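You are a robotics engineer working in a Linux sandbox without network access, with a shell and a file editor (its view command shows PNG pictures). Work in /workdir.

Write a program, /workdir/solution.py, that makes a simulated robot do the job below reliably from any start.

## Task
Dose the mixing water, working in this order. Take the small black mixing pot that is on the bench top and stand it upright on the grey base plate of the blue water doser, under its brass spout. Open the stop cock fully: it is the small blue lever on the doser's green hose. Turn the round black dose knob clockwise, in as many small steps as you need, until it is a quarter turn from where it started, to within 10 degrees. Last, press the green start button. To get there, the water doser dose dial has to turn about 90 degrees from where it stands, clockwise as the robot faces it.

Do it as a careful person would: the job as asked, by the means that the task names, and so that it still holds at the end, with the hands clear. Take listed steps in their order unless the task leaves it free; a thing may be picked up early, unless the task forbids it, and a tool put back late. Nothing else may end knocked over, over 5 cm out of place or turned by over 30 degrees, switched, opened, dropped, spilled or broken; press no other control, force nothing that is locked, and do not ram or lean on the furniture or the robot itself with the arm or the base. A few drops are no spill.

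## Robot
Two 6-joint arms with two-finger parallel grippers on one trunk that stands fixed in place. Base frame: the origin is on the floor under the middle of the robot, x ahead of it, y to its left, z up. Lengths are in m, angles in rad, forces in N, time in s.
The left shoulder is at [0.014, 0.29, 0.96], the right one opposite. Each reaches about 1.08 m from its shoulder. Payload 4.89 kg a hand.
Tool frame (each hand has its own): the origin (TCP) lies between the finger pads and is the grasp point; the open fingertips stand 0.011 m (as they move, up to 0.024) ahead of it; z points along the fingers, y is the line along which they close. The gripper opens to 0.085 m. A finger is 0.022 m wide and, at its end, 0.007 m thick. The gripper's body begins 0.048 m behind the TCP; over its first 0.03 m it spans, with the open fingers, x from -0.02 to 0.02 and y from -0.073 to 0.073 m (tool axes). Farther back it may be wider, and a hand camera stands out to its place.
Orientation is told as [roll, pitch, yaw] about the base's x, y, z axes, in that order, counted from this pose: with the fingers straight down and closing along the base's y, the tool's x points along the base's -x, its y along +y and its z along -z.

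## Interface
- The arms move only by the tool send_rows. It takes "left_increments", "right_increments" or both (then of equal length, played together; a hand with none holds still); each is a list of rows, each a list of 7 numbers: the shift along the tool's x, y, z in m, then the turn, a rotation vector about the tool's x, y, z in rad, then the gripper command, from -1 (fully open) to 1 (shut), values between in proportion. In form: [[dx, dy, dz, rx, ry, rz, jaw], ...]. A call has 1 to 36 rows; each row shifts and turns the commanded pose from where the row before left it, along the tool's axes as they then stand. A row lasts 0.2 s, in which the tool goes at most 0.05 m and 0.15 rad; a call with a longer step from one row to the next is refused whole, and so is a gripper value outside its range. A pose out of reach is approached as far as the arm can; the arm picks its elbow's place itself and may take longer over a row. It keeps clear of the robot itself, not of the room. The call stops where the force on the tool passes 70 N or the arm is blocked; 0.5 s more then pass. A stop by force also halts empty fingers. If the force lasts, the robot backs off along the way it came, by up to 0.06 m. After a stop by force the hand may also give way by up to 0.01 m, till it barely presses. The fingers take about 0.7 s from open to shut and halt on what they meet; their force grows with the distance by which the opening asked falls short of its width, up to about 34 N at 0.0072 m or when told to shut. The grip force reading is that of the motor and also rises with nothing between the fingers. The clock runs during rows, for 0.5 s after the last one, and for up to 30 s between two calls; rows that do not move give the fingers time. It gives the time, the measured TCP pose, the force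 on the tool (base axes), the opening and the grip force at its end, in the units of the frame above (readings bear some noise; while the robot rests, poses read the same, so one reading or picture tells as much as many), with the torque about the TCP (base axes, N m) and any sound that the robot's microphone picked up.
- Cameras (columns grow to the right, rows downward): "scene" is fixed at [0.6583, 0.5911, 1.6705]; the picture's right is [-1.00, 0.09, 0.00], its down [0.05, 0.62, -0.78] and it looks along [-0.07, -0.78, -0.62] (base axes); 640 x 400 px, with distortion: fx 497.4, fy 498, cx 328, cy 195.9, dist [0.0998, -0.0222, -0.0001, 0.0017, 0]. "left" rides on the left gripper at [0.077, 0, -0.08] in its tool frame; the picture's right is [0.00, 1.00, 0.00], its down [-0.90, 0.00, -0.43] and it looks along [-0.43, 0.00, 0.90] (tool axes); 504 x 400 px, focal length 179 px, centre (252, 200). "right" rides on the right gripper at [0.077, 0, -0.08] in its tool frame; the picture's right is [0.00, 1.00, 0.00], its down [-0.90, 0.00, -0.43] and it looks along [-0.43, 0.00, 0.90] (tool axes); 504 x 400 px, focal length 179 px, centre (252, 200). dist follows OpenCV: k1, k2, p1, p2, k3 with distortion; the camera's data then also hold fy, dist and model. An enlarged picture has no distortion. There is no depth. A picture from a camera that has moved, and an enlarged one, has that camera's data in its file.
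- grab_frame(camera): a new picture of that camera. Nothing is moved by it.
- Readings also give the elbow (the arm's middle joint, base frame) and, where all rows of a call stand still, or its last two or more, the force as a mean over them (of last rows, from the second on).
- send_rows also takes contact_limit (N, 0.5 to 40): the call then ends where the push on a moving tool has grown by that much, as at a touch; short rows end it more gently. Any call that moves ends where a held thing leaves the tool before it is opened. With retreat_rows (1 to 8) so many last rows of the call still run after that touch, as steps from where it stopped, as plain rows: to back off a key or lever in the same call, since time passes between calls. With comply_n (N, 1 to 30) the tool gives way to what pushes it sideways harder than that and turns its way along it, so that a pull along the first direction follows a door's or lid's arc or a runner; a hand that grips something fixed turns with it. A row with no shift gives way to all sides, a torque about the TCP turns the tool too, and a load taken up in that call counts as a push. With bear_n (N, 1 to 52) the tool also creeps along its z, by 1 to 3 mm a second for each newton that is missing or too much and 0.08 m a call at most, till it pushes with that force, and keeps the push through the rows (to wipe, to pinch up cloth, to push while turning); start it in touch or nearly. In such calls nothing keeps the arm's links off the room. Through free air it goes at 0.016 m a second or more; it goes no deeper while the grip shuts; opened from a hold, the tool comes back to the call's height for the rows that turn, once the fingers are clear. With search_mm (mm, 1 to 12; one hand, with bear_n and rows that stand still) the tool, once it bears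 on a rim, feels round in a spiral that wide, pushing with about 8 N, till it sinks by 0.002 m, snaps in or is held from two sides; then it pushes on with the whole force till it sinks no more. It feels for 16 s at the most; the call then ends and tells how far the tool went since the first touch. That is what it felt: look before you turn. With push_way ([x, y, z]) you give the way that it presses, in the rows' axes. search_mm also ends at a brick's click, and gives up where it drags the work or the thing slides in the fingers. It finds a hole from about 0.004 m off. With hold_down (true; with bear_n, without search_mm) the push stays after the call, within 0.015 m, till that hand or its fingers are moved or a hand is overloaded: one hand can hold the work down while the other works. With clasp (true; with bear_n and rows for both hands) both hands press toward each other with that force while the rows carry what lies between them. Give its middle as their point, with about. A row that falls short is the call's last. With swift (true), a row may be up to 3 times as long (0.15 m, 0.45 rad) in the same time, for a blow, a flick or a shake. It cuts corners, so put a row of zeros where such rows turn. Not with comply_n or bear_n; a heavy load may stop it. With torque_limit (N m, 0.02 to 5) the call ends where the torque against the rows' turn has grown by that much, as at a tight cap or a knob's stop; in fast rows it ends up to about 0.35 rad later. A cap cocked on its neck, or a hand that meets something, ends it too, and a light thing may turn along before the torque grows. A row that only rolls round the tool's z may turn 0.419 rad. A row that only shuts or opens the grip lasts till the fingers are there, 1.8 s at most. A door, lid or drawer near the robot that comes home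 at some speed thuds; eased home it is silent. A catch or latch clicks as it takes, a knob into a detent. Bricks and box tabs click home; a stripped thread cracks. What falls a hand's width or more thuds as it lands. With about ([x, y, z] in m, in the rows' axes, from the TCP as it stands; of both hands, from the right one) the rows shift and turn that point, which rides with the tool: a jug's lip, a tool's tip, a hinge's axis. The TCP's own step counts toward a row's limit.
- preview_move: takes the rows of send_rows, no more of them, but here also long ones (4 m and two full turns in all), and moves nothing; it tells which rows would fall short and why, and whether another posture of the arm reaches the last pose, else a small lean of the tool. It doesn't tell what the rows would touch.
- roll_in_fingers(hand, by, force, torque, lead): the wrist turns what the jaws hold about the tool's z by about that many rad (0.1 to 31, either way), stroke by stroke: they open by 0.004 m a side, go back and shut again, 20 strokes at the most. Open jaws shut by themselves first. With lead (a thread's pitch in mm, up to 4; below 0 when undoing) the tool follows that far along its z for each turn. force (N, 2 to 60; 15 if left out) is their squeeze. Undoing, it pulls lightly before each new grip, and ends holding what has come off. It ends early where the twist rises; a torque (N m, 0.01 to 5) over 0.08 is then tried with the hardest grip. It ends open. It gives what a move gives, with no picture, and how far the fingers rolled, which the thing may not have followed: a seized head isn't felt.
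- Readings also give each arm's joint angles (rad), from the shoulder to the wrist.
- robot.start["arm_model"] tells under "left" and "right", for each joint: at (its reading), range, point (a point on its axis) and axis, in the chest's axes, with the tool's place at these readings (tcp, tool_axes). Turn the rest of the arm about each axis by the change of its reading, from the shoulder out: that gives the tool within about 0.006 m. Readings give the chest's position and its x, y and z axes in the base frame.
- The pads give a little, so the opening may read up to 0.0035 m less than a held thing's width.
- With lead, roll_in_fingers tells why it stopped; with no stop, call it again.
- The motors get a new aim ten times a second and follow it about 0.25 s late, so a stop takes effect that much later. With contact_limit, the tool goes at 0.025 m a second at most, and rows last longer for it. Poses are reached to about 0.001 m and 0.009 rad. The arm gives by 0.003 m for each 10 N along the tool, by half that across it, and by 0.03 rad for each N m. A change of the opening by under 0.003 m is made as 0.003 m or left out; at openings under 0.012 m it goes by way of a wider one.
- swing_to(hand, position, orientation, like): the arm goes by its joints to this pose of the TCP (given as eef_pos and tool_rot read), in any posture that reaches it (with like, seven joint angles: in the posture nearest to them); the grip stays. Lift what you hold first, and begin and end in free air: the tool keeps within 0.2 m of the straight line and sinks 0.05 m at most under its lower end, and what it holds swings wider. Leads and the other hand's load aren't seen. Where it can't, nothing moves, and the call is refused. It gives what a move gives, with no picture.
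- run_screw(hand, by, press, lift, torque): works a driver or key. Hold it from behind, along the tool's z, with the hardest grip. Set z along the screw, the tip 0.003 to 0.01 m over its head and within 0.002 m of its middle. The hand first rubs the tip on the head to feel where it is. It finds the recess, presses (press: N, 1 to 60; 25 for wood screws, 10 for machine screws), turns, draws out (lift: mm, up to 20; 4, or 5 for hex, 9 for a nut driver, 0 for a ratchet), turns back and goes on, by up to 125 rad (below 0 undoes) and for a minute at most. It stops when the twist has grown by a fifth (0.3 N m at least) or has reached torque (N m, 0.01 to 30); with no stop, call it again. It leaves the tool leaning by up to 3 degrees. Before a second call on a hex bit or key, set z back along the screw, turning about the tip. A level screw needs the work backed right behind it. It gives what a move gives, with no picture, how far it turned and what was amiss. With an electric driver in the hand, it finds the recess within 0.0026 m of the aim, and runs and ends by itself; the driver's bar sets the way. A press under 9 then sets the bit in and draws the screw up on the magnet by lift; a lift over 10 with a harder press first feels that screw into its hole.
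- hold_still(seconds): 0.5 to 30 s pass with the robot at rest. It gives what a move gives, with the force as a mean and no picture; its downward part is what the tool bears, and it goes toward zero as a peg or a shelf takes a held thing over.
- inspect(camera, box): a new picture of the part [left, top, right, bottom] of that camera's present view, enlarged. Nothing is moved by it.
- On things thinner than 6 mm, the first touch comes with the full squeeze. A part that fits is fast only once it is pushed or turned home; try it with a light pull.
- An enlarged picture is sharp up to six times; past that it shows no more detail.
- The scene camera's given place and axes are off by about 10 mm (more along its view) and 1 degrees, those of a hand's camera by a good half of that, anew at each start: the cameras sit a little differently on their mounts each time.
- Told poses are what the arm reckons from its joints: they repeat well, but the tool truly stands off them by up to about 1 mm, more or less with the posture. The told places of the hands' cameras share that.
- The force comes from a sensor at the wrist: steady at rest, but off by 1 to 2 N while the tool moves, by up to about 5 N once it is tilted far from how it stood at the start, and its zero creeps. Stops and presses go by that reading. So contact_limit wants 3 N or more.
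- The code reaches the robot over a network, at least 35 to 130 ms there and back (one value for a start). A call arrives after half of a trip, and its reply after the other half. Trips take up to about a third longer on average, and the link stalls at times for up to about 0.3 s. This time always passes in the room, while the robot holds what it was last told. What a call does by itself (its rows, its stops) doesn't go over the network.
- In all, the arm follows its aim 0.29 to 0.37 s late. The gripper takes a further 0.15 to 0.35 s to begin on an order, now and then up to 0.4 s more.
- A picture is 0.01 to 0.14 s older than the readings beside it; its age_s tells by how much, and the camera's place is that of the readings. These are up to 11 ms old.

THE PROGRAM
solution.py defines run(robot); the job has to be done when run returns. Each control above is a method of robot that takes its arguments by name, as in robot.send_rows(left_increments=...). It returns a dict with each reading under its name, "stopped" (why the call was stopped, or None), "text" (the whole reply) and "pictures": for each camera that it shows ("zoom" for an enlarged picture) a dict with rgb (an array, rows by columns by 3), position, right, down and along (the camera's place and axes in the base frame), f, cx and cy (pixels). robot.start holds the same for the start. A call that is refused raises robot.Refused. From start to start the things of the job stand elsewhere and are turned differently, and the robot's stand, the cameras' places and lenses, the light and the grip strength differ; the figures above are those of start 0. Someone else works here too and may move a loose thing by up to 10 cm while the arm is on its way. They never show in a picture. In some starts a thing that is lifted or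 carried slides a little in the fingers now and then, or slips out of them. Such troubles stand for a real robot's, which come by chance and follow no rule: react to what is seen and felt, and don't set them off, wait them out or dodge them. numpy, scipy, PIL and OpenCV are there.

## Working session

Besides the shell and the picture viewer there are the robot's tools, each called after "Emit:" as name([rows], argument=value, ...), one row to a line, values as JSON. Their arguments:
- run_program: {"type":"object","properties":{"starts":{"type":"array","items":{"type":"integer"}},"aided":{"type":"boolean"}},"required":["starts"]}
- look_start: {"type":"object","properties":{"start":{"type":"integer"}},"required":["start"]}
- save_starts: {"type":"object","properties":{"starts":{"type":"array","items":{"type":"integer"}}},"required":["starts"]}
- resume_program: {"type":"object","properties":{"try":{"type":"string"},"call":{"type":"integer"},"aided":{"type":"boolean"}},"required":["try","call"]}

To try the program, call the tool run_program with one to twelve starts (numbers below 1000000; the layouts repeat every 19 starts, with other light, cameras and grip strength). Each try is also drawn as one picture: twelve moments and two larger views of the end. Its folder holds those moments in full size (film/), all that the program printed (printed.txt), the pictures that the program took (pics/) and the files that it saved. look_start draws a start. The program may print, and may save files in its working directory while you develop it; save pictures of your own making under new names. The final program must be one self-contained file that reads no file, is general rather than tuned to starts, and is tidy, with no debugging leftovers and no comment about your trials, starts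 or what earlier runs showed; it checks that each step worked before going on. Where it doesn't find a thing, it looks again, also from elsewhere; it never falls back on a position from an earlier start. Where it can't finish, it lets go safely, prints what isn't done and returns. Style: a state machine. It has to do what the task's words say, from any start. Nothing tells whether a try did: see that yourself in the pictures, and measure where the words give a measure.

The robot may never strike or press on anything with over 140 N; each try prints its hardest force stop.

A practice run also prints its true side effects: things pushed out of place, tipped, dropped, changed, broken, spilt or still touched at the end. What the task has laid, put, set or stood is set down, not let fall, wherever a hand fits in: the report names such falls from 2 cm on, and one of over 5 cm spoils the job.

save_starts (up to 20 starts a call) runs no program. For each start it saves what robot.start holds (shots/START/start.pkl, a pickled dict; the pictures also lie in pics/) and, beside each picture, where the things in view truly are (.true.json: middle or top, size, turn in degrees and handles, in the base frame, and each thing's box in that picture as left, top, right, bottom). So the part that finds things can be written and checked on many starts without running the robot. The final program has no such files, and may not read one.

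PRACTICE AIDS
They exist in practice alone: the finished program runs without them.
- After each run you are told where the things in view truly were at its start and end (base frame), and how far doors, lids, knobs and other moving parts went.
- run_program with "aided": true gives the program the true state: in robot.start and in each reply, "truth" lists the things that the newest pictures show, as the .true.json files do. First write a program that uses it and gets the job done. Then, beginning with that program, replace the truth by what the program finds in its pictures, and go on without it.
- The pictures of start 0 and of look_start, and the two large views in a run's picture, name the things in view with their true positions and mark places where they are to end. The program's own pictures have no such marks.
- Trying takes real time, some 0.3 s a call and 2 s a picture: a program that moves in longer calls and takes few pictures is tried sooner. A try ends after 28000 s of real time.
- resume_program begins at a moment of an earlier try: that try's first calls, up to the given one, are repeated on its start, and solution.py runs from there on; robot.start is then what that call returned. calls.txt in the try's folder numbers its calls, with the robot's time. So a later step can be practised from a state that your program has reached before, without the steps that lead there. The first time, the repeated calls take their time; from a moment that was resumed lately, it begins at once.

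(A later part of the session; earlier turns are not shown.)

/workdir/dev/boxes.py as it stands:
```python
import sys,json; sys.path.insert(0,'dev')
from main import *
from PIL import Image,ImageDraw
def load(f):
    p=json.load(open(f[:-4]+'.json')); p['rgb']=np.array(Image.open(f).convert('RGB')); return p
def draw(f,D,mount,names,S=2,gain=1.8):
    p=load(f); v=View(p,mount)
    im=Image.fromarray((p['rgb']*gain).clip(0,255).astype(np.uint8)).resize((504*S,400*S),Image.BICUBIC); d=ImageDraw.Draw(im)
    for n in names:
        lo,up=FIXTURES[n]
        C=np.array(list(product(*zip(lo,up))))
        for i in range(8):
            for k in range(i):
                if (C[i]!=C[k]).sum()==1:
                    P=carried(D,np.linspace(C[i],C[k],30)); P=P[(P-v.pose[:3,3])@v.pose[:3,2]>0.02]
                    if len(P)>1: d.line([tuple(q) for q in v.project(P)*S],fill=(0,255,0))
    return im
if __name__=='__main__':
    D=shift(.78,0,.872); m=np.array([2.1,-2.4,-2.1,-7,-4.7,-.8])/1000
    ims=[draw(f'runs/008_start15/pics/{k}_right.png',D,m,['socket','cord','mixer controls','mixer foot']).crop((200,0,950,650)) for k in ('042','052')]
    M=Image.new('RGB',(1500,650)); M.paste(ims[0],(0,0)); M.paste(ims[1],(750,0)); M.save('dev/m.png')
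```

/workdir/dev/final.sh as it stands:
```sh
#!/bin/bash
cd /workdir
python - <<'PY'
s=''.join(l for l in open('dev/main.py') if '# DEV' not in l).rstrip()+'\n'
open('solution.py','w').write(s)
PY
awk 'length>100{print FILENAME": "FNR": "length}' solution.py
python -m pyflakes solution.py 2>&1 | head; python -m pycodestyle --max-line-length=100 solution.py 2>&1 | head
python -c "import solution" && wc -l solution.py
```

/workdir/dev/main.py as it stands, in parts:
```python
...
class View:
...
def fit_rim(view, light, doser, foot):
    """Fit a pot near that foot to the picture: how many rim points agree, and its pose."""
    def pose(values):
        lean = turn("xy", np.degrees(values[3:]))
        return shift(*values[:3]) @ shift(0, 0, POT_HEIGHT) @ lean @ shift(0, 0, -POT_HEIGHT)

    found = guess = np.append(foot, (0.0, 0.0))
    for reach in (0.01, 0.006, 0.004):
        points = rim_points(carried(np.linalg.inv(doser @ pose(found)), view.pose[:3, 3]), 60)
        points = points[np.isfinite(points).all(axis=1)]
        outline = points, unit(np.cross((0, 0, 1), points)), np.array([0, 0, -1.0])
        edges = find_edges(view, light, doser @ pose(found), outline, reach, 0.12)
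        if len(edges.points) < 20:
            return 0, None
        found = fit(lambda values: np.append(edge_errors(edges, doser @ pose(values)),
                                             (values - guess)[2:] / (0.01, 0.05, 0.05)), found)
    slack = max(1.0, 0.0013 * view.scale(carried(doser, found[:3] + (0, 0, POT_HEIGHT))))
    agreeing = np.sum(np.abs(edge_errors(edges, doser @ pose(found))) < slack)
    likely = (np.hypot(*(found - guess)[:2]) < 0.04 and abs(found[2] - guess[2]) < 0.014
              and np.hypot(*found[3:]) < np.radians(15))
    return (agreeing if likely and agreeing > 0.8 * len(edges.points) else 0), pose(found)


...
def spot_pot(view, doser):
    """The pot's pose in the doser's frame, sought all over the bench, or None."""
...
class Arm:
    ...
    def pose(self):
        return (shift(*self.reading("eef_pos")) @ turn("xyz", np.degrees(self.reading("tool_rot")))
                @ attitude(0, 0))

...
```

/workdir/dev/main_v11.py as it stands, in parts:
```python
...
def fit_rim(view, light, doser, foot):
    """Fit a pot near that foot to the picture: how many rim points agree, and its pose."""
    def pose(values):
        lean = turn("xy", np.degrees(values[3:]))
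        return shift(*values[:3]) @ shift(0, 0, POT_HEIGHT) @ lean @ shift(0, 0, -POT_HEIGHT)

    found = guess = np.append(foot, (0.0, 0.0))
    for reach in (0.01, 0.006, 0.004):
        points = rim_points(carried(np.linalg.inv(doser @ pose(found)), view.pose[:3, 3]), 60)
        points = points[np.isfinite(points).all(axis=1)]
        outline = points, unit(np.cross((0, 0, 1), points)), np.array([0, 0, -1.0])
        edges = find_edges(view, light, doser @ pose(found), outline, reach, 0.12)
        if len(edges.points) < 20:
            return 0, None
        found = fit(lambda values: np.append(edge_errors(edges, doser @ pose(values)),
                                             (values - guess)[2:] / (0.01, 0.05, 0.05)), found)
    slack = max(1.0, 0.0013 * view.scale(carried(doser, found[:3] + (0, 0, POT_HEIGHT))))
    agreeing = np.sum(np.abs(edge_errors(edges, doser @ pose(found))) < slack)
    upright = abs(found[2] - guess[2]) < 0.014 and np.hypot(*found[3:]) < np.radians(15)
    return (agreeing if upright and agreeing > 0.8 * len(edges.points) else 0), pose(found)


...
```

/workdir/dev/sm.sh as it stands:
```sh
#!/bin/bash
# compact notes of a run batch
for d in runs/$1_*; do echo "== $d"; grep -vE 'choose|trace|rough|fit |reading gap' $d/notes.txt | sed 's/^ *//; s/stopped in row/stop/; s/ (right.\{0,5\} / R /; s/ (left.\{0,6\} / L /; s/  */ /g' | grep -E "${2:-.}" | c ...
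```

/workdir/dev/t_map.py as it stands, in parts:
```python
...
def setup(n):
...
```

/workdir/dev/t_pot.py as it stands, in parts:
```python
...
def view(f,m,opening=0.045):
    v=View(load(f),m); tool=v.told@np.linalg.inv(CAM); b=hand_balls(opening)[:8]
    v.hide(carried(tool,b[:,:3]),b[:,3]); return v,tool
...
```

View /workdir/runs/014_start3010/film.png

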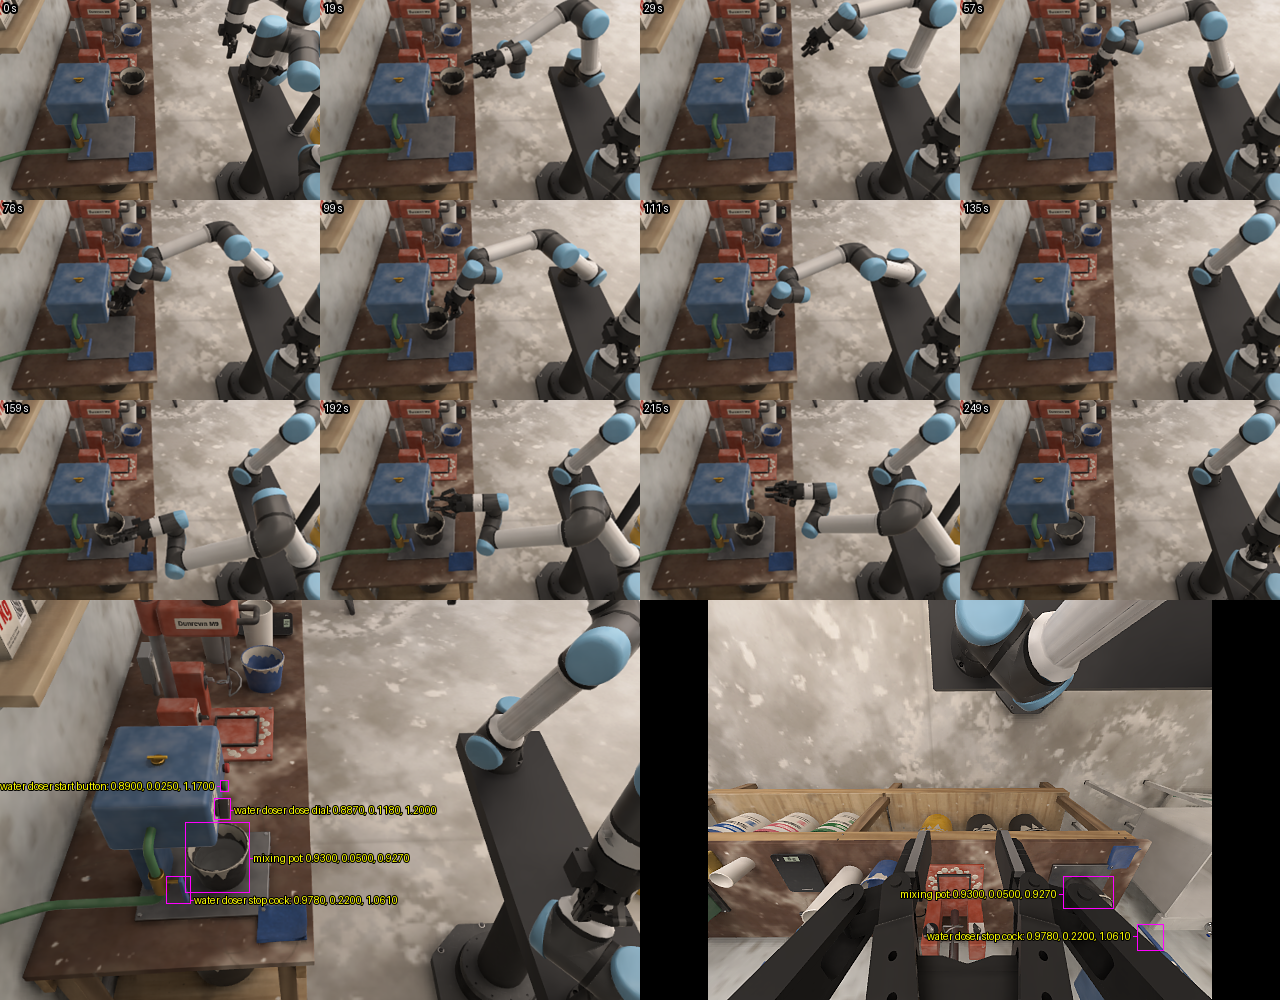

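```bash
cd /workdir; ls runs/014_start3010; sed -n 28,60p runs/014_start3012/calls.txt | cut -c1-170
```

```text
calls.txt
film
film.png
pics
printed.txt
solution.py
28 40.9 s grab_frame
29 44.2 s send_rows
30 46.4 s send_rows
31 48.7 s send_rows
32 54.6 s send_rows
33 60.4 s send_rows
34 61.6 s send_rows
35 63.2 s send_rows
36 65.7 s send_rows
37 66.7 s hold_still
38 66.8 s grab_frame
39 69.5 s send_rows
40 70.5 s hold_still
41 70.6 s inspect
42 77.3 s send_rows
43 78.4 s hold_still
44 82.8 s send_rows
45 83.8 s hold_still
46 83.8 s inspect
47 86.7 s send_rows
48 87.8 s hold_still
49 87.8 s inspect
50 91.4 s send_rows
51 92.5 s hold_still
52 92.5 s inspect
53 95.3 s send_rows
54 96.3 s hold_still
55 96.4 s inspect
56 100.4 s send_rows
57 101.5 s hold_still
58 103.4 s send_rows
59 108.2 s send_rows
60 113.1 s send_rows
```

```bash
cd /workdir; cat > dev/t_seen.py <<'EOF'
import sys; sys.path.insert(0,'dev')
from t_pot import *
for d in sorted(glob.glob(sys.argv[1])):
    n=int(d.split('start')[1]); j,p=setup(n%19); D=j.doser
    calls={int(l.split()[0]):float(l.split()[1]) for l in open(d+'/calls.txt') if l[0].isdigit()}
    out=[]
    for f in sorted(glob.glob(d+'/pics/*_right.png'))[2:]:
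        v,tool=view(f,np.zeros(6)); s=spot_pot(v,D); k=int(os.path.basename(f)[:3])
        out.append('%d:%s'%(k,'-' if s is None else '(%d,%d)'%tuple(s[:2,3]*1000)))
    print(n,'true (%d,%d)'%tuple(p[:2]*1000),*out)
EOF
OMP_NUM_THREADS=1 python dev/t_seen.py 'runs/014_*'; sed -n 30,75p runs/014_start3010/calls.txt | tr '\n' ';'
```

```text
3001 true (-84,-333) 27:(-75,-335) 31:(-78,-331) 33:(-78,-331) 36:(-77,-331) 50:(3,4)
3002 true (-2,-296) 25:(-2,-305) 29:(-1,-301) 31:(-2,-301) 34:(-2,-301) 48:(2,-5)
3003 true (-85,-283) 27:(-94,-285) 31:(-96,-284) 33:- 39:(-20,-265) 43:(-18,-265) 45:(-18,-264) 48:(-18,-264) 62:(-6,-6)
3004 true (-6,-309) 25:(4,-296) 29:(-4,-298) 31:(26,-241) 37:(32,-238) 41:(30,-244) 43:(30,-245) 46:(30,-245) 60:(8,0)
3005 true (-157,-218) 25:(-160,-219) 29:(-158,-217) 31:(-157,-217) 34:(-157,-218) 48:(1,1)
3006 true (-9,-244) 25:(-7,-241) 29:(-10,-244) 31:- 34:- 48:(0,-2)
3007 true (-64,-346) 27:(-71,-353) 31:(-70,-353) 33:- 39:(10,-305) 43:(15,-305) 45:(15,-304) 48:(16,-304) 62:(3,-8)
3008 true (-149,-285) 25:(-164,-285) 29:(-162,-286) 31:(-161,-286) 34:(-162,-286) 48:(-9,-6)
3009 true (-16,-225) 25:(-23,-216) 29:(-25,-219) 31:(-24,-219) 34:(-24,-219) 48:(-10,2)
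3010 true (-103,-355) 26:(-102,-351) 30:(-104,-350) 32:(-49,-321) 38:(-47,-323) 42:(-48,-321) 44:(-48,-321) 47:(-48,-321) 61:(-23,-30) 64:(-21,-32) 68:(-22,-30) 70:(-22,-31) 73:(-22,-31) 85:(-3,2)
3011 true (33,-264) 26:(35,-257) 30:(35,-261) 32:(35,-262) 35:(36,-262) 49:(3,0)
3012 true (-147,-238) 25:(-147,-238) 29:(-149,-238) 31:(-149,-239) 34:(-147,-239) 48:(3,-3)
30 48.2 s hold_still;31 48.3 s grab_frame;32 56.5 s send_rows;33 57.6 s hold_still;34 57.7 s grab_frame;35 60.2 s send_rows;36 60.3 s grab_frame;37 62.2 s send_rows;38 62.3 s grab_frame;39 65.7 s send_rows;40 67.2 s send_rows;41 69.3 s send_rows;42 76.3 s send_rows;43 83.2 s send_rows;44 84.7 s send_rows;45 86.2 s send_rows;46 88.7 s send_rows;47 89.8 s hold_still;48 89.9 s grab_frame;49 92.5 s send_rows;50 93.5 s hold_still;51 93.6 s grab_frame;52 99.3 s send_rows;53 100.4 s hold_still;54 100.5 s grab_frame;55 103.0 s send_rows;56 103.1 s grab_frame;57 105.0 s send_rows;58 105.1 s grab_frame;59 108.3 s send_rows;60 110.7 s send_rows;61 112.3 s send_rows;62 113.9 s send_rows;63 115.4 s send_rows;64 119.0 s send_rows;65 120.5 s send_rows;66 123.1 s send_rows;67 124.1 s hold_still;68 124.2 s grab_frame;69 126.9 s send_rows;70 128.0 s hold_still;71 128.0 s inspect;72 135.2 s send_rows;73 136.3 s hold_still;74 141.2 s send_rows;75 142.3 s hold_still;
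```

```bash
cd /workdir; cp solution.py dev/final_v14.py; cat > solution.py <<'EOF'
def run(robot):
    s = robot.start
    print(s.get("stopped"), s["right_opening"], s["right_wrist_force"], s["right_ft_torque"], s["right_eef_pos"], s["right_tool_rot"])
    robot.grab_frame(camera="right")
    robot.inspect(camera="scene", box=[130, 100, 340, 300])
EOF
```

```text
(no output)
```

Emit:
resume_program(try="014_start3010", call=41)

```text
start 3010: the program ran to its end; ended at 70 s after 2 calls; force stops 0; side effects: mix pot is still touched; picture: runs/015_start3010/film.png
truly, at the start (base frame, m): mixing pot middle [0.827, -0.305, 0.915], turned -6.0 degrees; doser stand top [0.93, 0.05, 0.872], turned 180.0 degrees; water doser stop cock middle [0.978, 0.248, 1.09], turned to 0.0 degrees (shut 0.0, open 90.0); water doser dose dial middle [0.887, 0.118, 1.2], turned to 0.0 degrees (shut 0.0, open 120.0); water doser start button middle [0.89, 0.025, 1.17], slid to -0.0 (shut 0.0, open 0.005)
truly, at the end (base frame, m): mixing pot middle [0.882, -0.276, 0.953], turned -7.0 degrees; doser stand top [0.93, 0.05, 0.872], turned 180.0 degrees; water doser stop cock middle [0.978, 0.248, 1.09], turned to 0.0 degrees (shut 0.0, open 90.0); water doser dose dial middle [0.887, 0.118, 1.2], turned to 0.0 degrees (shut 0.0, open 120.0); water doser start button middle [0.89, 0.025, 1.17], slid to -0.0 (shut 0.0, open 0.005); plaster mixer speed dial middle [1.006, -0.408, 1.01], turned to 0.0 degrees (shut 0.0, open 90.0); water doser stop button middle [0.89, -0.03, 1.17], slid to -0.0 (shut 0.0, open 0.005); plaster mixer paddle middle [0.93, -0.5, 1.104], turned to 0.0 degrees (shut 0.0, open 360.0); water doser plug middle [1.187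, -0.15, 0.98], turned -90.0 degrees; water doser cord middle [1.147, -0.091, 0.881]; plaster mixer switch middle [1.006, -0.593, 1.01], turned to 0.0 degrees (shut 0.0, open 90.0); water doser motor valve middle [1.01, 0.05, 1.277], turned to 0.0 degrees (shut 0.0, open 90.0); cotton rag middle [0.777, 0.2, 0.864], its own corners [[0.836, 0.249, 0.861], [0.831, 0.249, 0.863], [0.83, 0.251, 0.864], [0.835, 0.243, 0.866]], 26% lying open; plaster mixer head middle [0.977, -0.5, 1.302], slid to 0.0 (shut 0.0, open 0.155)
truly, parts that move: water doser stop cock turns from 0 (shut) to 90 (open) degrees: 0 at the start, 0 to 0 on the way, 0 at the end; water doser dose dial turns from 0 (shut) to 120 (open) degrees: 0 at the start, 0 to 0 on the way, 0 at the end; water doser start button slides from 0 (shut) to 5 (open) mm: -0 at the start, -0 to -0 on the way, -0 at the end; water doser stop button slides from 0 (shut) to 5 (open) mm: -0 at the start, -0 to -0 on the way, -0 at the end; water doser motor valve turns from 0 (shut) to 90 (open) degrees: 0 at the start, 0 to 0 on the way, 0 at the end; plaster mixer paddle turns from 0 (shut) to 360 (open) degrees: 0 at the start, 0 to 0 on the way, 0 at the end; plaster mixer head slides from 0 (shut) to 155 (open) mm: 0 at the start, 0 to 0 on the way, 0 at the end; plaster mixer speed dial turns from 0 (shut) to 90 (open) degrees: 0 at the start, 0 to 0 on the way, 0 at the end
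None 0.0055 [0.0, 0.7, -2.0] [-0.02, 0.01, -0.01] [0.8598, -0.2106, 0.9932] [-0.143, -0.43, 0.328]
```

Emit:
resume_program(try="014_start3010", call=42)

```text
start 3010: the program ran to its end; ended at 77 s after 2 calls; force stops 0; side effects: mix pot is still touched; picture: runs/016_start3010/film.png
truly, at the start (base frame, m): mixing pot middle [0.827, -0.305, 0.915], turned -6.0 degrees; doser stand top [0.93, 0.05, 0.872], turned 180.0 degrees; water doser stop cock middle [0.978, 0.248, 1.09], turned to 0.0 degrees (shut 0.0, open 90.0); water doser dose dial middle [0.887, 0.118, 1.2], turned to 0.0 degrees (shut 0.0, open 120.0); water doser start button middle [0.89, 0.025, 1.17], slid to -0.0 (shut 0.0, open 0.005)
truly, at the end (base frame, m): mixing pot middle [0.909, -0.114, 0.928], turned 3.0 degrees; doser stand top [0.93, 0.05, 0.872], turned 180.0 degrees; water doser stop cock middle [0.978, 0.248, 1.09], turned to 0.0 degrees (shut 0.0, open 90.0); water doser dose dial middle [0.887, 0.118, 1.2], turned to 0.0 degrees (shut 0.0, open 120.0); water doser start button middle [0.89, 0.025, 1.17], slid to -0.0 (shut 0.0, open 0.005); water doser stop button middle [0.89, -0.03, 1.17], slid to -0.0 (shut 0.0, open 0.005); cotton rag middle [0.777, 0.2, 0.864], its own corners [[0.836, 0.249, 0.861], [0.831, 0.249, 0.863], [0.83, 0.251, 0.864], [0.835, 0.243, 0.866]], 26% lying open; water doser plug middle [1.187, -0.15, 0.98], turned -90.0 degrees; water doser motor valve middle [1.01, 0.05, 1.277], turned to 0.0 degrees (shut 0.0, open 90.0); plaster mixer speed dial middle [1.006, -0.408, 1.01], turned to 0.0 degrees (shut 0.0, open 90.0)
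truly, parts that move: water doser stop cock turns from 0 (shut) to 90 (open) degrees: 0 at the start, 0 to 0 on the way, 0 at the end; water doser dose dial turns from 0 (shut) to 120 (open) degrees: 0 at the start, 0 to 0 on the way, 0 at the end; water doser start button slides from 0 (shut) to 5 (open) mm: -0 at the start, -0 to -0 on the way, -0 at the end; plaster mixer speed dial turns from 0 (shut) to 90 (open) degrees: 0 at the start, 0 to 0 on the way, 0 at the end; water doser stop button slides from 0 (shut) to 5 (open) mm: -0 at the start, -0 to -0 on the way, -0 at the end; plaster mixer paddle turns from 0 (shut) to 360 (open) degrees: 0 at the start, 0 to 0 on the way, 0 at the end; plaster mixer switch turns from 0 (shut) to 90 (open) degrees: 0 at the start, 0 to 0 on the way, 0 at the end; water doser motor valve turns from 0 (shut) to 90 (open) degrees: 0 at the start, 0 to 0 on the way, 0 at the end
None 0.0045 [0.2, -1.3, 2.9] [-0.01, 0.08, 0.08] [0.871, -0.0545, 0.9936] [-0.139, -0.428, 0.541]
```

Emit:
resume_program(try="014_start3010", call=43)

```text
start 3010: the program ran to its end; ended at 83 s after 2 calls; force stops 0; side effects: mix pot is still touched; picture: runs/017_start3010/film.png
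truly, at the start (base frame, m): mixing pot middle [0.827, -0.305, 0.915], turned -6.0 degrees; doser stand top [0.93, 0.05, 0.872], turned 180.0 degrees; water doser stop cock middle [0.978, 0.248, 1.09], turned to 0.0 degrees (shut 0.0, open 90.0); water doser dose dial middle [0.887, 0.118, 1.2], turned to 0.0 degrees (shut 0.0, open 120.0); water doser start button middle [0.89, 0.025, 1.17], slid to -0.0 (shut 0.0, open 0.005)
truly, at the end (base frame, m): mixing pot middle [0.93, 0.05, 0.951], turned 17.0 degrees; water doser stop cock middle [0.978, 0.248, 1.09], turned to 0.0 degrees (shut 0.0, open 90.0); water doser dose dial middle [0.887, 0.118, 1.2], turned to 0.0 degrees (shut 0.0, open 120.0); water doser start button middle [0.89, 0.025, 1.17], slid to -0.0 (shut 0.0, open 0.005); cotton rag middle [0.777, 0.2, 0.864], its own corners [[0.836, 0.249, 0.861], [0.831, 0.249, 0.863], [0.83, 0.251, 0.864], [0.835, 0.243, 0.866]], 26% lying open; water doser stop button middle [0.89, -0.03, 1.17], slid to -0.0 (shut 0.0, open 0.005); water doser motor valve middle [1.01, 0.05, 1.277], turned to 0.0 degrees (shut 0.0, open 90.0)
truly, parts that move: water doser stop cock turns from 0 (shut) to 90 (open) degrees: 0 at the start, 0 to 0 on the way, 0 at the end; water doser dose dial turns from 0 (shut) to 120 (open) degrees: 0 at the start, 0 to 0 on the way, 0 at the end; water doser start button slides from 0 (shut) to 5 (open) mm: -0 at the start, -0 to -0 on the way, -0 at the end; plaster mixer speed dial turns from 0 (shut) to 90 (open) degrees: 0 at the start, 0 to 0 on the way, 0 at the end; water doser stop button slides from 0 (shut) to 5 (open) mm: -0 at the start, -0 to -0 on the way, -0 at the end; plaster mixer paddle turns from 0 (shut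) to 360 (open) degrees: 0 at the start, 0 to 0 on the way, 0 at the end; plaster mixer switch turns from 0 (shut) to 90 (open) degrees: 0 at the start, 0 to 0 on the way, 0 at the end; water doser motor valve turns from 0 (shut) to 90 (open) degrees: 0 at the start, 0 to 0 on the way, 0 at the end
None 0.0055 [0.2, -0.1, -0.6] [0.05, 0.14, 0.03] [0.883, 0.0996, 0.9926] [-0.143, -0.437, 0.759]
```

```bash
cd /workdir; cp dev/main.py solution.py
```

```text
(no output)
```

Emit:
run_program(starts=[3010,100,101,34,12,3012])

```text
start 3010: the program ran to its end; ended at 194 s after 107 calls; force stops 0; side effects: none; picture: runs/018_start3010/film.png
truly, at the start (base frame, m): mixing pot middle [0.827, -0.305, 0.915], turned -6.0 degrees; doser stand top [0.93, 0.05, 0.872], turned 180.0 degrees; water doser stop cock middle [0.978, 0.248, 1.09], turned to 0.0 degrees (shut 0.0, open 90.0); water doser dose dial middle [0.887, 0.118, 1.2], turned to 0.0 degrees (shut 0.0, open 120.0); water doser start button middle [0.89, 0.025, 1.17], slid to -0.0 (shut 0.0, open 0.005)
truly, at the end (base frame, m): mixing pot middle [0.931, 0.051, 0.927], turned 18.0 degrees; water doser stop cock middle [0.978, 0.22, 1.061], turned to 90.0 degrees (shut 0.0, open 90.0); water doser dose dial middle [0.887, 0.118, 1.2], turned to 89.8 degrees (shut 0.0, open 120.0); water doser start button middle [0.89, 0.025, 1.17], slid to -0.0 (shut 0.0, open 0.005)
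truly, parts that move: water doser stop cock turns from 0 (shut) to 90 (open) degrees: 0 at the start, 0 to 90 on the way, 90 at the end; water doser dose dial turns from 0 (shut) to 120 (open) degrees: 0 at the start, 0 to 89.8 on the way, 89.8 at the end; water doser start button slides from 0 (shut) to 5 (open) mm: -0 at the start, -0 to 4.4 on the way, -0 at the end; water doser stop button slides from 0 (shut) to 5 (open) mm: -0 at the start, -0 to -0 on the way, -0 at the end; water doser motor valve turns from 0 (shut) to 90 (open) degrees: 0 at the start, 0 to 89.5 on the way, -0 at the end; plaster mixer paddle turns from 0 (shut) to 360 (open) degrees: 0 at the start, 0 to 0 on the way, 0 at the end; plaster mixer head slides from 0 (shut) to 155 (open) mm: 0 at the start, 0 to 0 on the way, 0 at the end; plaster mixer speed dial turns from 0 (shut) to 90 (open) degrees: 0 at the start, 0 to 0 on the way, 0 at the end
The water is dosed.

start 100: the program ran to its end; ended at 191 s after 111 calls; force stops 0; side effects: none; picture: runs/018_start100/film.png
truly, at the start (base frame, m): mixing pot middle [0.765, -0.246, 0.915], turned -84.0 degrees; doser stand top [0.83, 0.1, 0.872], turned 180.0 degrees; water doser stop cock middle [0.878, 0.298, 1.09], turned to 0.0 degrees (shut 0.0, open 90.0); water doser dose dial middle [0.787, 0.168, 1.2], turned to 0.0 degrees (shut 0.0, open 120.0); water doser start button middle [0.79, 0.075, 1.17], slid to -0.0 (shut 0.0, open 0.005)
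truly, at the end (base frame, m): mixing pot middle [0.83, 0.1, 0.927], turned -61.0 degrees; water doser stop cock middle [0.878, 0.27, 1.061], turned to 90.0 degrees (shut 0.0, open 90.0); water doser dose dial middle [0.787, 0.168, 1.2], turned to 90.3 degrees (shut 0.0, open 120.0); water doser start button middle [0.79, 0.075, 1.17], slid to -0.0 (shut 0.0, open 0.005)
truly, parts that move: water doser stop cock turns from 0 (shut) to 90 (open) degrees: 0 at the start, 0 to 90 on the way, 90 at the end; water doser dose dial turns from 0 (shut) to 120 (open) degrees: 0 at the start, 0 to 90.3 on the way, 90.3 at the end; water doser start button slides from 0 (shut) to 5 (open) mm: -0 at the start, -0 to 4.4 on the way, -0 at the end; water doser stop button slides from 0 (shut) to 5 (open) mm: -0 at the start, -0 to -0 on the way, -0 at the end; water doser motor valve turns from 0 (shut) to 90 (open) degrees: 0 at the start, 0 to 89.5 on the way, -0 at the end; plaster mixer paddle turns from 0 (shut) to 360 (open) degrees: 0 at the start, 0 to 0 on the way, 0 at the end; plaster mixer head slides from 0 (shut) to 155 (open) mm: 0 at the start, 0 to 0 on the way, 0 at the end; plaster mixer speed dial turns from 0 (shut) to 90 (open) degrees: 0 at the start, 0 to 0 on the way, 0 at the end
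The water is dosed.

start 101: the program ran to its end; ended at 207 s after 121 calls; force stops 0; side effects: none; picture: runs/018_start101/film.png
truly, at the start (base frame, m): mixing pot middle [0.68, -0.235, 0.915], turned -36.0 degrees; doser stand top [0.83, 0.05, 0.872], turned 180.0 degrees; water doser stop cock middle [0.878, 0.248, 1.09], turned to 0.0 degrees (shut 0.0, open 90.0); water doser dose dial middle [0.787, 0.118, 1.2], turned to 0.0 degrees (shut 0.0, open 120.0); water doser start button middle [0.79, 0.025, 1.17], slid to -0.0 (shut 0.0, open 0.005); water doser stop button middle [0.79, -0.03, 1.17], slid to -0.0 (shut 0.0, open 0.005)
truly, at the end (base frame, m): mixing pot middle [0.831, 0.05, 0.927], turned -11.0 degrees; water doser stop cock middle [0.878, 0.22, 1.061], turned to 90.0 degrees (shut 0.0, open 90.0); water doser dose dial middle [0.787, 0.118, 1.2], turned to 90.4 degrees (shut 0.0, open 120.0); water doser start button middle [0.79, 0.025, 1.17], slid to -0.0 (shut 0.0, open 0.005)
truly, parts that move: water doser stop cock turns from 0 (shut) to 90 (open) degrees: 0 at the start, 0 to 90 on the way, 90 at the end; water doser dose dial turns from 0 (shut) to 120 (open) degrees: 0 at the start, 0 to 90.4 on the way, 90.4 at the end; water doser start button slides from 0 (shut) to 5 (open) mm: -0 at the start, -0 to 4.5 on the way, -0 at the end; water doser stop button slides from 0 (shut) to 5 (open) mm: -0 at the start, -0 to -0 on the way, -0 at the end; water doser motor valve turns from 0 (shut) to 90 (open) degrees: 0 at the start, 0 to 89.5 on the way, -0 at the end; plaster mixer paddle turns from 0 (shut) to 360 (open) degrees: 0 at the start, 0 to 0 on the way, 0 at the end; plaster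 mixer head slides from 0 (shut) to 155 (open) mm: 0 at the start, 0 to 0 on the way, 0 at the end; plaster mixer speed dial turns from 0 (shut) to 90 (open) degrees: 0 at the start, 0 to 0 on the way, 0 at the end
The water is dosed.

start 34: the program ran to its end; ended at 209 s after 113 calls; force stops 0; side effects: none; picture: runs/018_start34/film.png
truly, at the start (base frame, m): mixing pot middle [0.966, -0.345, 0.915], turned 84.0 degrees; doser stand top [0.78, 0.0, 0.872], turned 180.0 degrees; water doser stop cock middle [0.828, 0.198, 1.09], turned to 0.0 degrees (shut 0.0, open 90.0); water doser dose dial middle [0.737, 0.068, 1.2], turned to 0.0 degrees (shut 0.0, open 120.0); water doser start button middle [0.74, -0.025, 1.17], slid to -0.0 (shut 0.0, open 0.005); water doser stop button middle [0.74, -0.08, 1.17], slid to -0.0 (shut 0.0, open 0.005)
truly, at the end (base frame, m): mixing pot middle [0.779, 0.002, 0.927], turned 134.0 degrees; doser stand top [0.78, 0.0, 0.872], turned 180.0 degrees; water doser stop cock middle [0.828, 0.17, 1.061], turned to 90.0 degrees (shut 0.0, open 90.0); water doser dose dial middle [0.737, 0.068, 1.2], turned to 89.2 degrees (shut 0.0, open 120.0); water doser start button middle [0.74, -0.025, 1.17], slid to -0.0 (shut 0.0, open 0.005)
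truly, parts that move: water doser stop cock turns from 0 (shut) to 90 (open) degrees: 0 at the start, 0 to 90 on the way, 90 at the end; water doser dose dial turns from 0 (shut) to 120 (open) degrees: 0 at the start, 0 to 89.2 on the way, 89.2 at the end; water doser start button slides from 0 (shut) to 5 (open) mm: -0 at the start, -0 to 4.4 on the way, -0 at the end; water doser stop button slides from 0 (shut) to 5 (open) mm: -0 at the start, -0 to -0 on the way, -0 at the end; water doser motor valve turns from 0 (shut) to 90 (open) degrees: 0 at the start, 0 to 89.5 on the way, -0 at the end; plaster mixer paddle turns from 0 (shut) to 360 (open) degrees: 0 at the start, 0 to 0 on the way, 0 at the end; plaster mixer head slides from 0 (shut) to 155 (open) mm: 0 at the start, 0 to 0 on the way, 0 at the end; plaster mixer speed dial turns from 0 (shut) to 90 (open) degrees: 0 at the start, 0 to 0 on the way, 0 at the end
The water is dosed.

start 12: the program ran to its end; ended at 214 s after 116 calls; force stops 0; side effects: none; picture: runs/018_start12/film.png
truly, at the start (base frame, m): mixing pot middle [0.451, -0.783, 0.915], turned 86.0 degrees; doser stand top [0.622, -0.481, 0.872], turned 135.0 degrees; water doser stop cock middle [0.797, -0.374, 1.09], turned to 0.0 degrees (shut 0.0, open 90.0); water doser dose dial middle [0.64, -0.402, 1.2], turned to 0.0 degrees (shut 0.0, open 120.0); water doser start button middle [0.577, -0.47, 1.17], slid to -0.0 (shut 0.0, open 0.005); water doser stop button middle [0.538, -0.509, 1.17], slid to -0.0 (shut 0.0, open 0.005); water doser motor valve middle [0.679, -0.537, 1.277], turned to 0.0 degrees (shut 0.0, open 90.0)
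truly, at the end (base frame, m): mixing pot middle [0.622, -0.481, 0.927], turned 135.0 degrees; water doser stop cock middle [0.776, -0.394, 1.061], turned to 90.0 degrees (shut 0.0, open 90.0); water doser dose dial middle [0.64, -0.402, 1.2], turned to 90.2 degrees (shut 0.0, open 120.0); water doser start button middle [0.577, -0.47, 1.17], slid to -0.0 (shut 0.0, open 0.005); water doser stop button middle [0.538, -0.509, 1.17], slid to -0.0 (shut 0.0, open 0.005); water doser motor valve middle [0.679, -0.537, 1.277], turned to -0.0 degrees (shut 0.0, open 90.0); plaster mixer head middle [0.267, -0.903, 1.302], slid to 0.0 (shut 0.0, open 0.155)
truly, parts that move: water doser stop cock turns from 0 (shut) to 90 (open) degrees: 0 at the start, 0 to 90 on the way, 90 at the end; water doser dose dial turns from 0 (shut) to 120 (open) degrees: 0 at the start, 0 to 90.2 on the way, 90.2 at the end; water doser start button slides from 0 (shut) to 5 (open) mm: -0 at the start, -0 to 4.5 on the way, -0 at the end; water doser stop button slides from 0 (shut) to 5 (open) mm: -0 at the start, -0 to -0 on the way, -0 at the end; water doser motor valve turns from 0 (shut) to 90 (open) degrees: 0 at the start, 0 to 89.5 on the way, -0 at the end; plaster mixer speed dial turns from 0 (shut) to 90 (open) degrees: 0 at the start, 0 to 0 on the way, 0 at the end; plaster mixer paddle turns from 0 (shut) to 360 (open) degrees: 0 at the start, 0 to 0 on the way, 0 at the end; plaster mixer head slides from 0 (shut) to 155 (open) mm: 0 at the start, 0 to 0 on the way, 0 at the end
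The water is dosed.

start 3012: the program ran to its end; ended at 193 s after 111 calls; force stops 0; side effects: none; picture: runs/018_start3012/film.png
truly, at the start (base frame, m): mixing pot middle [0.682, -0.189, 0.915], turned -157.0 degrees; doser stand top [0.83, 0.05, 0.872], turned 180.0 degrees; water doser stop cock middle [0.878, 0.248, 1.09], turned to 0.0 degrees (shut 0.0, open 90.0); water doser dose dial middle [0.787, 0.118, 1.2], turned to 0.0 degrees (shut 0.0, open 120.0); water doser start button middle [0.79, 0.025, 1.17], slid to -0.0 (shut 0.0, open 0.005)
truly, at the end (base frame, m): mixing pot middle [0.833, 0.05, 0.927], turned -132.0 degrees; water doser stop cock middle [0.878, 0.22, 1.061], turned to 90.0 degrees (shut 0.0, open 90.0); water doser dose dial middle [0.787, 0.118, 1.2], turned to 90.2 degrees (shut 0.0, open 120.0); water doser start button middle [0.79, 0.025, 1.17], slid to -0.0 (shut 0.0, open 0.005)
truly, parts that move: water doser stop cock turns from 0 (shut) to 90 (open) degrees: 0 at the start, 0 to 90 on the way, 90 at the end; water doser dose dial turns from 0 (shut) to 120 (open) degrees: 0 at the start, 0 to 90.2 on the way, 90.2 at the end; water doser start button slides from 0 (shut) to 5 (open) mm: -0 at the start, -0 to 4.5 on the way, -0 at the end; water doser stop button slides from 0 (shut) to 5 (open) mm: -0 at the start, -0 to -0 on the way, -0 at the end; water doser motor valve turns from 0 (shut) to 90 (open) degrees: 0 at the start, 0 to 89.5 on the way, -0 at the end; plaster mixer paddle turns from 0 (shut) to 360 (open) degrees: 0 at the start, 0 to 0 on the way, 0 at the end; plaster mixer head slides from 0 (shut) to 155 (open) mm: 0 at the start, 0 to 0 on the way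, 0 at the end; plaster mixer speed dial turns from 0 (shut) to 90 (open) degrees: 0 at the start, 0 to 0 on the way, 0 at the end
The water is dosed.
```

```bash
cd /workdir; cp dev/final_v14.py solution.py; bash dev/sm.sh 018 'gripped 0.00|^carry [TF]|set down|^pot \[' | cut -c1-80
```

```text
== runs/018_start100
pot [-0.0659 -0.3458 -0.0111] tilt 0.2542
gripped 0.0057 [0.1, 0.7, 0.0]
carry True None 0.0057 [0.0, 1.4, -1.3] [-0.07, 0.02, -0.13] 48.6
carry True None 0.0057 [0.0, 0.4, -0.6] [0.0, 0.06, -0.07] 56.1
carry True None 0.0057 [-0.2, 0.8, -1.3] [-0.02, 0.02, -0.07] 63.5
set down stop 16 R 0.0057 [0.5, 0.2, 1.5] [-0.001 0.0014 -0.0014]
pot [-0.0032 -0.0011 0.0006] tilt 0.4036
pot [-0.0009 0.0003 0. ] tilt 0.1536
== runs/018_start101
pot [-0.1509 -0.2844 -0.0114] tilt 0.2938
pot [-0.0944 -0.2159 -0.013 ] tilt 0.3216
gripped 0.0048 [-0.8, 0.1, 0.6]
carry True None 0.0087 [0.0, 0.2, -1.7] [0.18, -0.04, 0.02] 66.0
carry True None 0.0048 [-0.9, -0.3, -1.0] [0.15, -0.06, 0.01] 71.1
carry True None 0.0048 [-1.2, -0.6, -0.9] [0.17, -0.1, 0.01] 76.1
set down stop 15 R 0.0048 [-0.5, -0.1, -0.2] [-0.0002 0.0005 0.0021]
pot [-0.0014 -0.0002 0.0002] tilt 0.3184
pot [-0.0016 0.0006 0.0003] tilt 0.2418
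== runs/018_start12
pot [ 0.0885 -0.3345 -0.0119] tilt 1.4975
gripped 0.0079 [0.4, -0.7, 0.0]
carry True None 0.0079 [0.5, -0.4, -1.9] [0.12, -0.08, -0.07] 59.1
carry True None 0.0079 [0.2, -0.8, -1.6] [0.18, -0.06, 0.0] 66.7
carry True None 0.0079 [0.1, -0.5, -1.7] [0.11, -0.02, -0.01] 73.8
set down stop 16 R 0.0079 [0.0, 0.0, 0.9] [-0.0003 0.0004 -0.0007]
pot [-0.0019 -0.0024 -0. ] tilt 0.2656
pot [-0.0024 0.001 -0.0003] tilt 0.4356
== runs/018_start3010
pot [-0.1054 -0.353 -0.0111] tilt 0.3281
gripped 0.0055 [-0.5, 0.2, 0.3]
carry True None 0.0055 [-0.5, -0.1, -1.6] [0.08, -0.03, 0.03] 50.8
carry True None 0.0055 [-0.7, 0.1, -0.8] [0.05, 0.01, 0.01] 58.7
carry True None 0.0055 [-0.7, 0.1, -0.9] [0.04, 0.02, -0.01] 66.4
set down stop 16 R 0.0055 [-0.2, 0.8, 1.0] [0.0007 0.0008 0.0004]
pot [-0.0017 0.0002 0.0009] tilt 0.5011
pot [-0.0024 0.0007 0.0003] tilt 1.0795
== runs/018_start3012
pot [-0.1504 -0.2395 -0.0105] tilt 0.2866
gripped 0.0067 [-0.1, -0.4, 0.4]
carry True None 0.0067 [0.1, -0.5, -1.7] [0.09, 0.05, 0.03] 49.2
carry True None 0.0067 [-0.1, -0.8, -1.4] [0.11, 0.08, 0.06] 55.1
carry True None 0.0067 [-0.4, -1.2, -1.4] [0.16, 0.04, 0.08] 61.0
set down stop 17 R 0.0067 [0.2, -0.5, 0.5] [ 0.0003 0.0008 -0.0005]
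pot [-0.0008 -0. 0.0003] tilt 0.37
pot [-0.0016 0.0006 0.0004] tilt 0.7581
== runs/018_start34
pot [ 0.1926 -0.3463 -0.019 ] tilt 1.5637
gripped 0.0071 [0.9, -0.8, 1.3]
carry True None 0.0071 [2.1, -1.1, -0.5] [0.22, 0.32, 0.06] 62.4
carry True None 0.0071 [2.3, -1.1, -0.3] [0.22, 0.41, 0.15] 68.2
carry True None 0.0069 [1.9, -0.6, -0.1] [0.11, 0.39, 0.16] 80.4
set down stop 16 R 0.0069 [0.9, -0.1, 1.5] [-0.0004 0.0009 -0.0007]
pot [-0.0036 0.0005 -0.0006] tilt 0.4962
pot [-0.002 0.0026 0.0001] tilt 0.3933
```

```bash
cd /workdir; python - <<'EOF'
p='dev/main.py'; s=open(p).read()
def rep(a,b,n=1):
    global s
    assert s.count(a)==n,(a,s.count(a))
    s=s.replace(a,b)
rep('''                                             (values - guess)[2:] / (0.01, 0.05, 0.05)), found)
''','''                                             (values - guess)[2:] / (0.01, 0.05, 0.05)), found)
        if np.linalg.norm((found - guess)[:3]) > 0.045:
            return 0, None
''')
rep('''    likely = (np.hypot(*(found - guess)[:2]) < 0.04 and abs(found[2] - guess[2]) < 0.014
              and np.hypot(*found[3:]) < np.radians(15))
    return (agreeing if likely and agreeing > 0.8 * len(edges.points) else 0), pose(found)
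''','''    upright = abs(found[2] - guess[2]) < 0.014 and np.hypot(*found[3:]) < np.radians(15)
    return (agreeing if upright and agreeing > 0.8 * len(edges.points) else 0), pose(found)
''')
open(p,'w').write(s)
EOF
bash dev/final.sh; cp solution.py dev/final_v15.py; OMP_NUM_THREADS=1 python dev/t_seen.py 'runs/014_start30[01][034]'
```

```text
python3.13: No module named pyflakes
python3.13: No module named pycodestyle
1119 solution.py
3003 true (-85,-283) 27:(-94,-285) 31:(-96,-284) 33:- 39:(-20,-265) 43:(-18,-265) 45:(-18,-264) 48:(-18,-264) 62:(-6,-6)
3004 true (-6,-309) 25:(4,-296) 29:(-4,-298) 31:(26,-241) 37:(32,-238) 41:(30,-244) 43:(30,-245) 46:(30,-245) 60:(8,0)
3010 true (-103,-355) 26:(-102,-351) 30:(-104,-350) 32:(-49,-321) 38:(-47,-323) 42:(-48,-321) 44:(-48,-321) 47:(-48,-321) 61:(-23,-30) 64:(-21,-32) 68:(-22,-30) 70:(-22,-31) 73:(-22,-31) 85:(-3,2)
```

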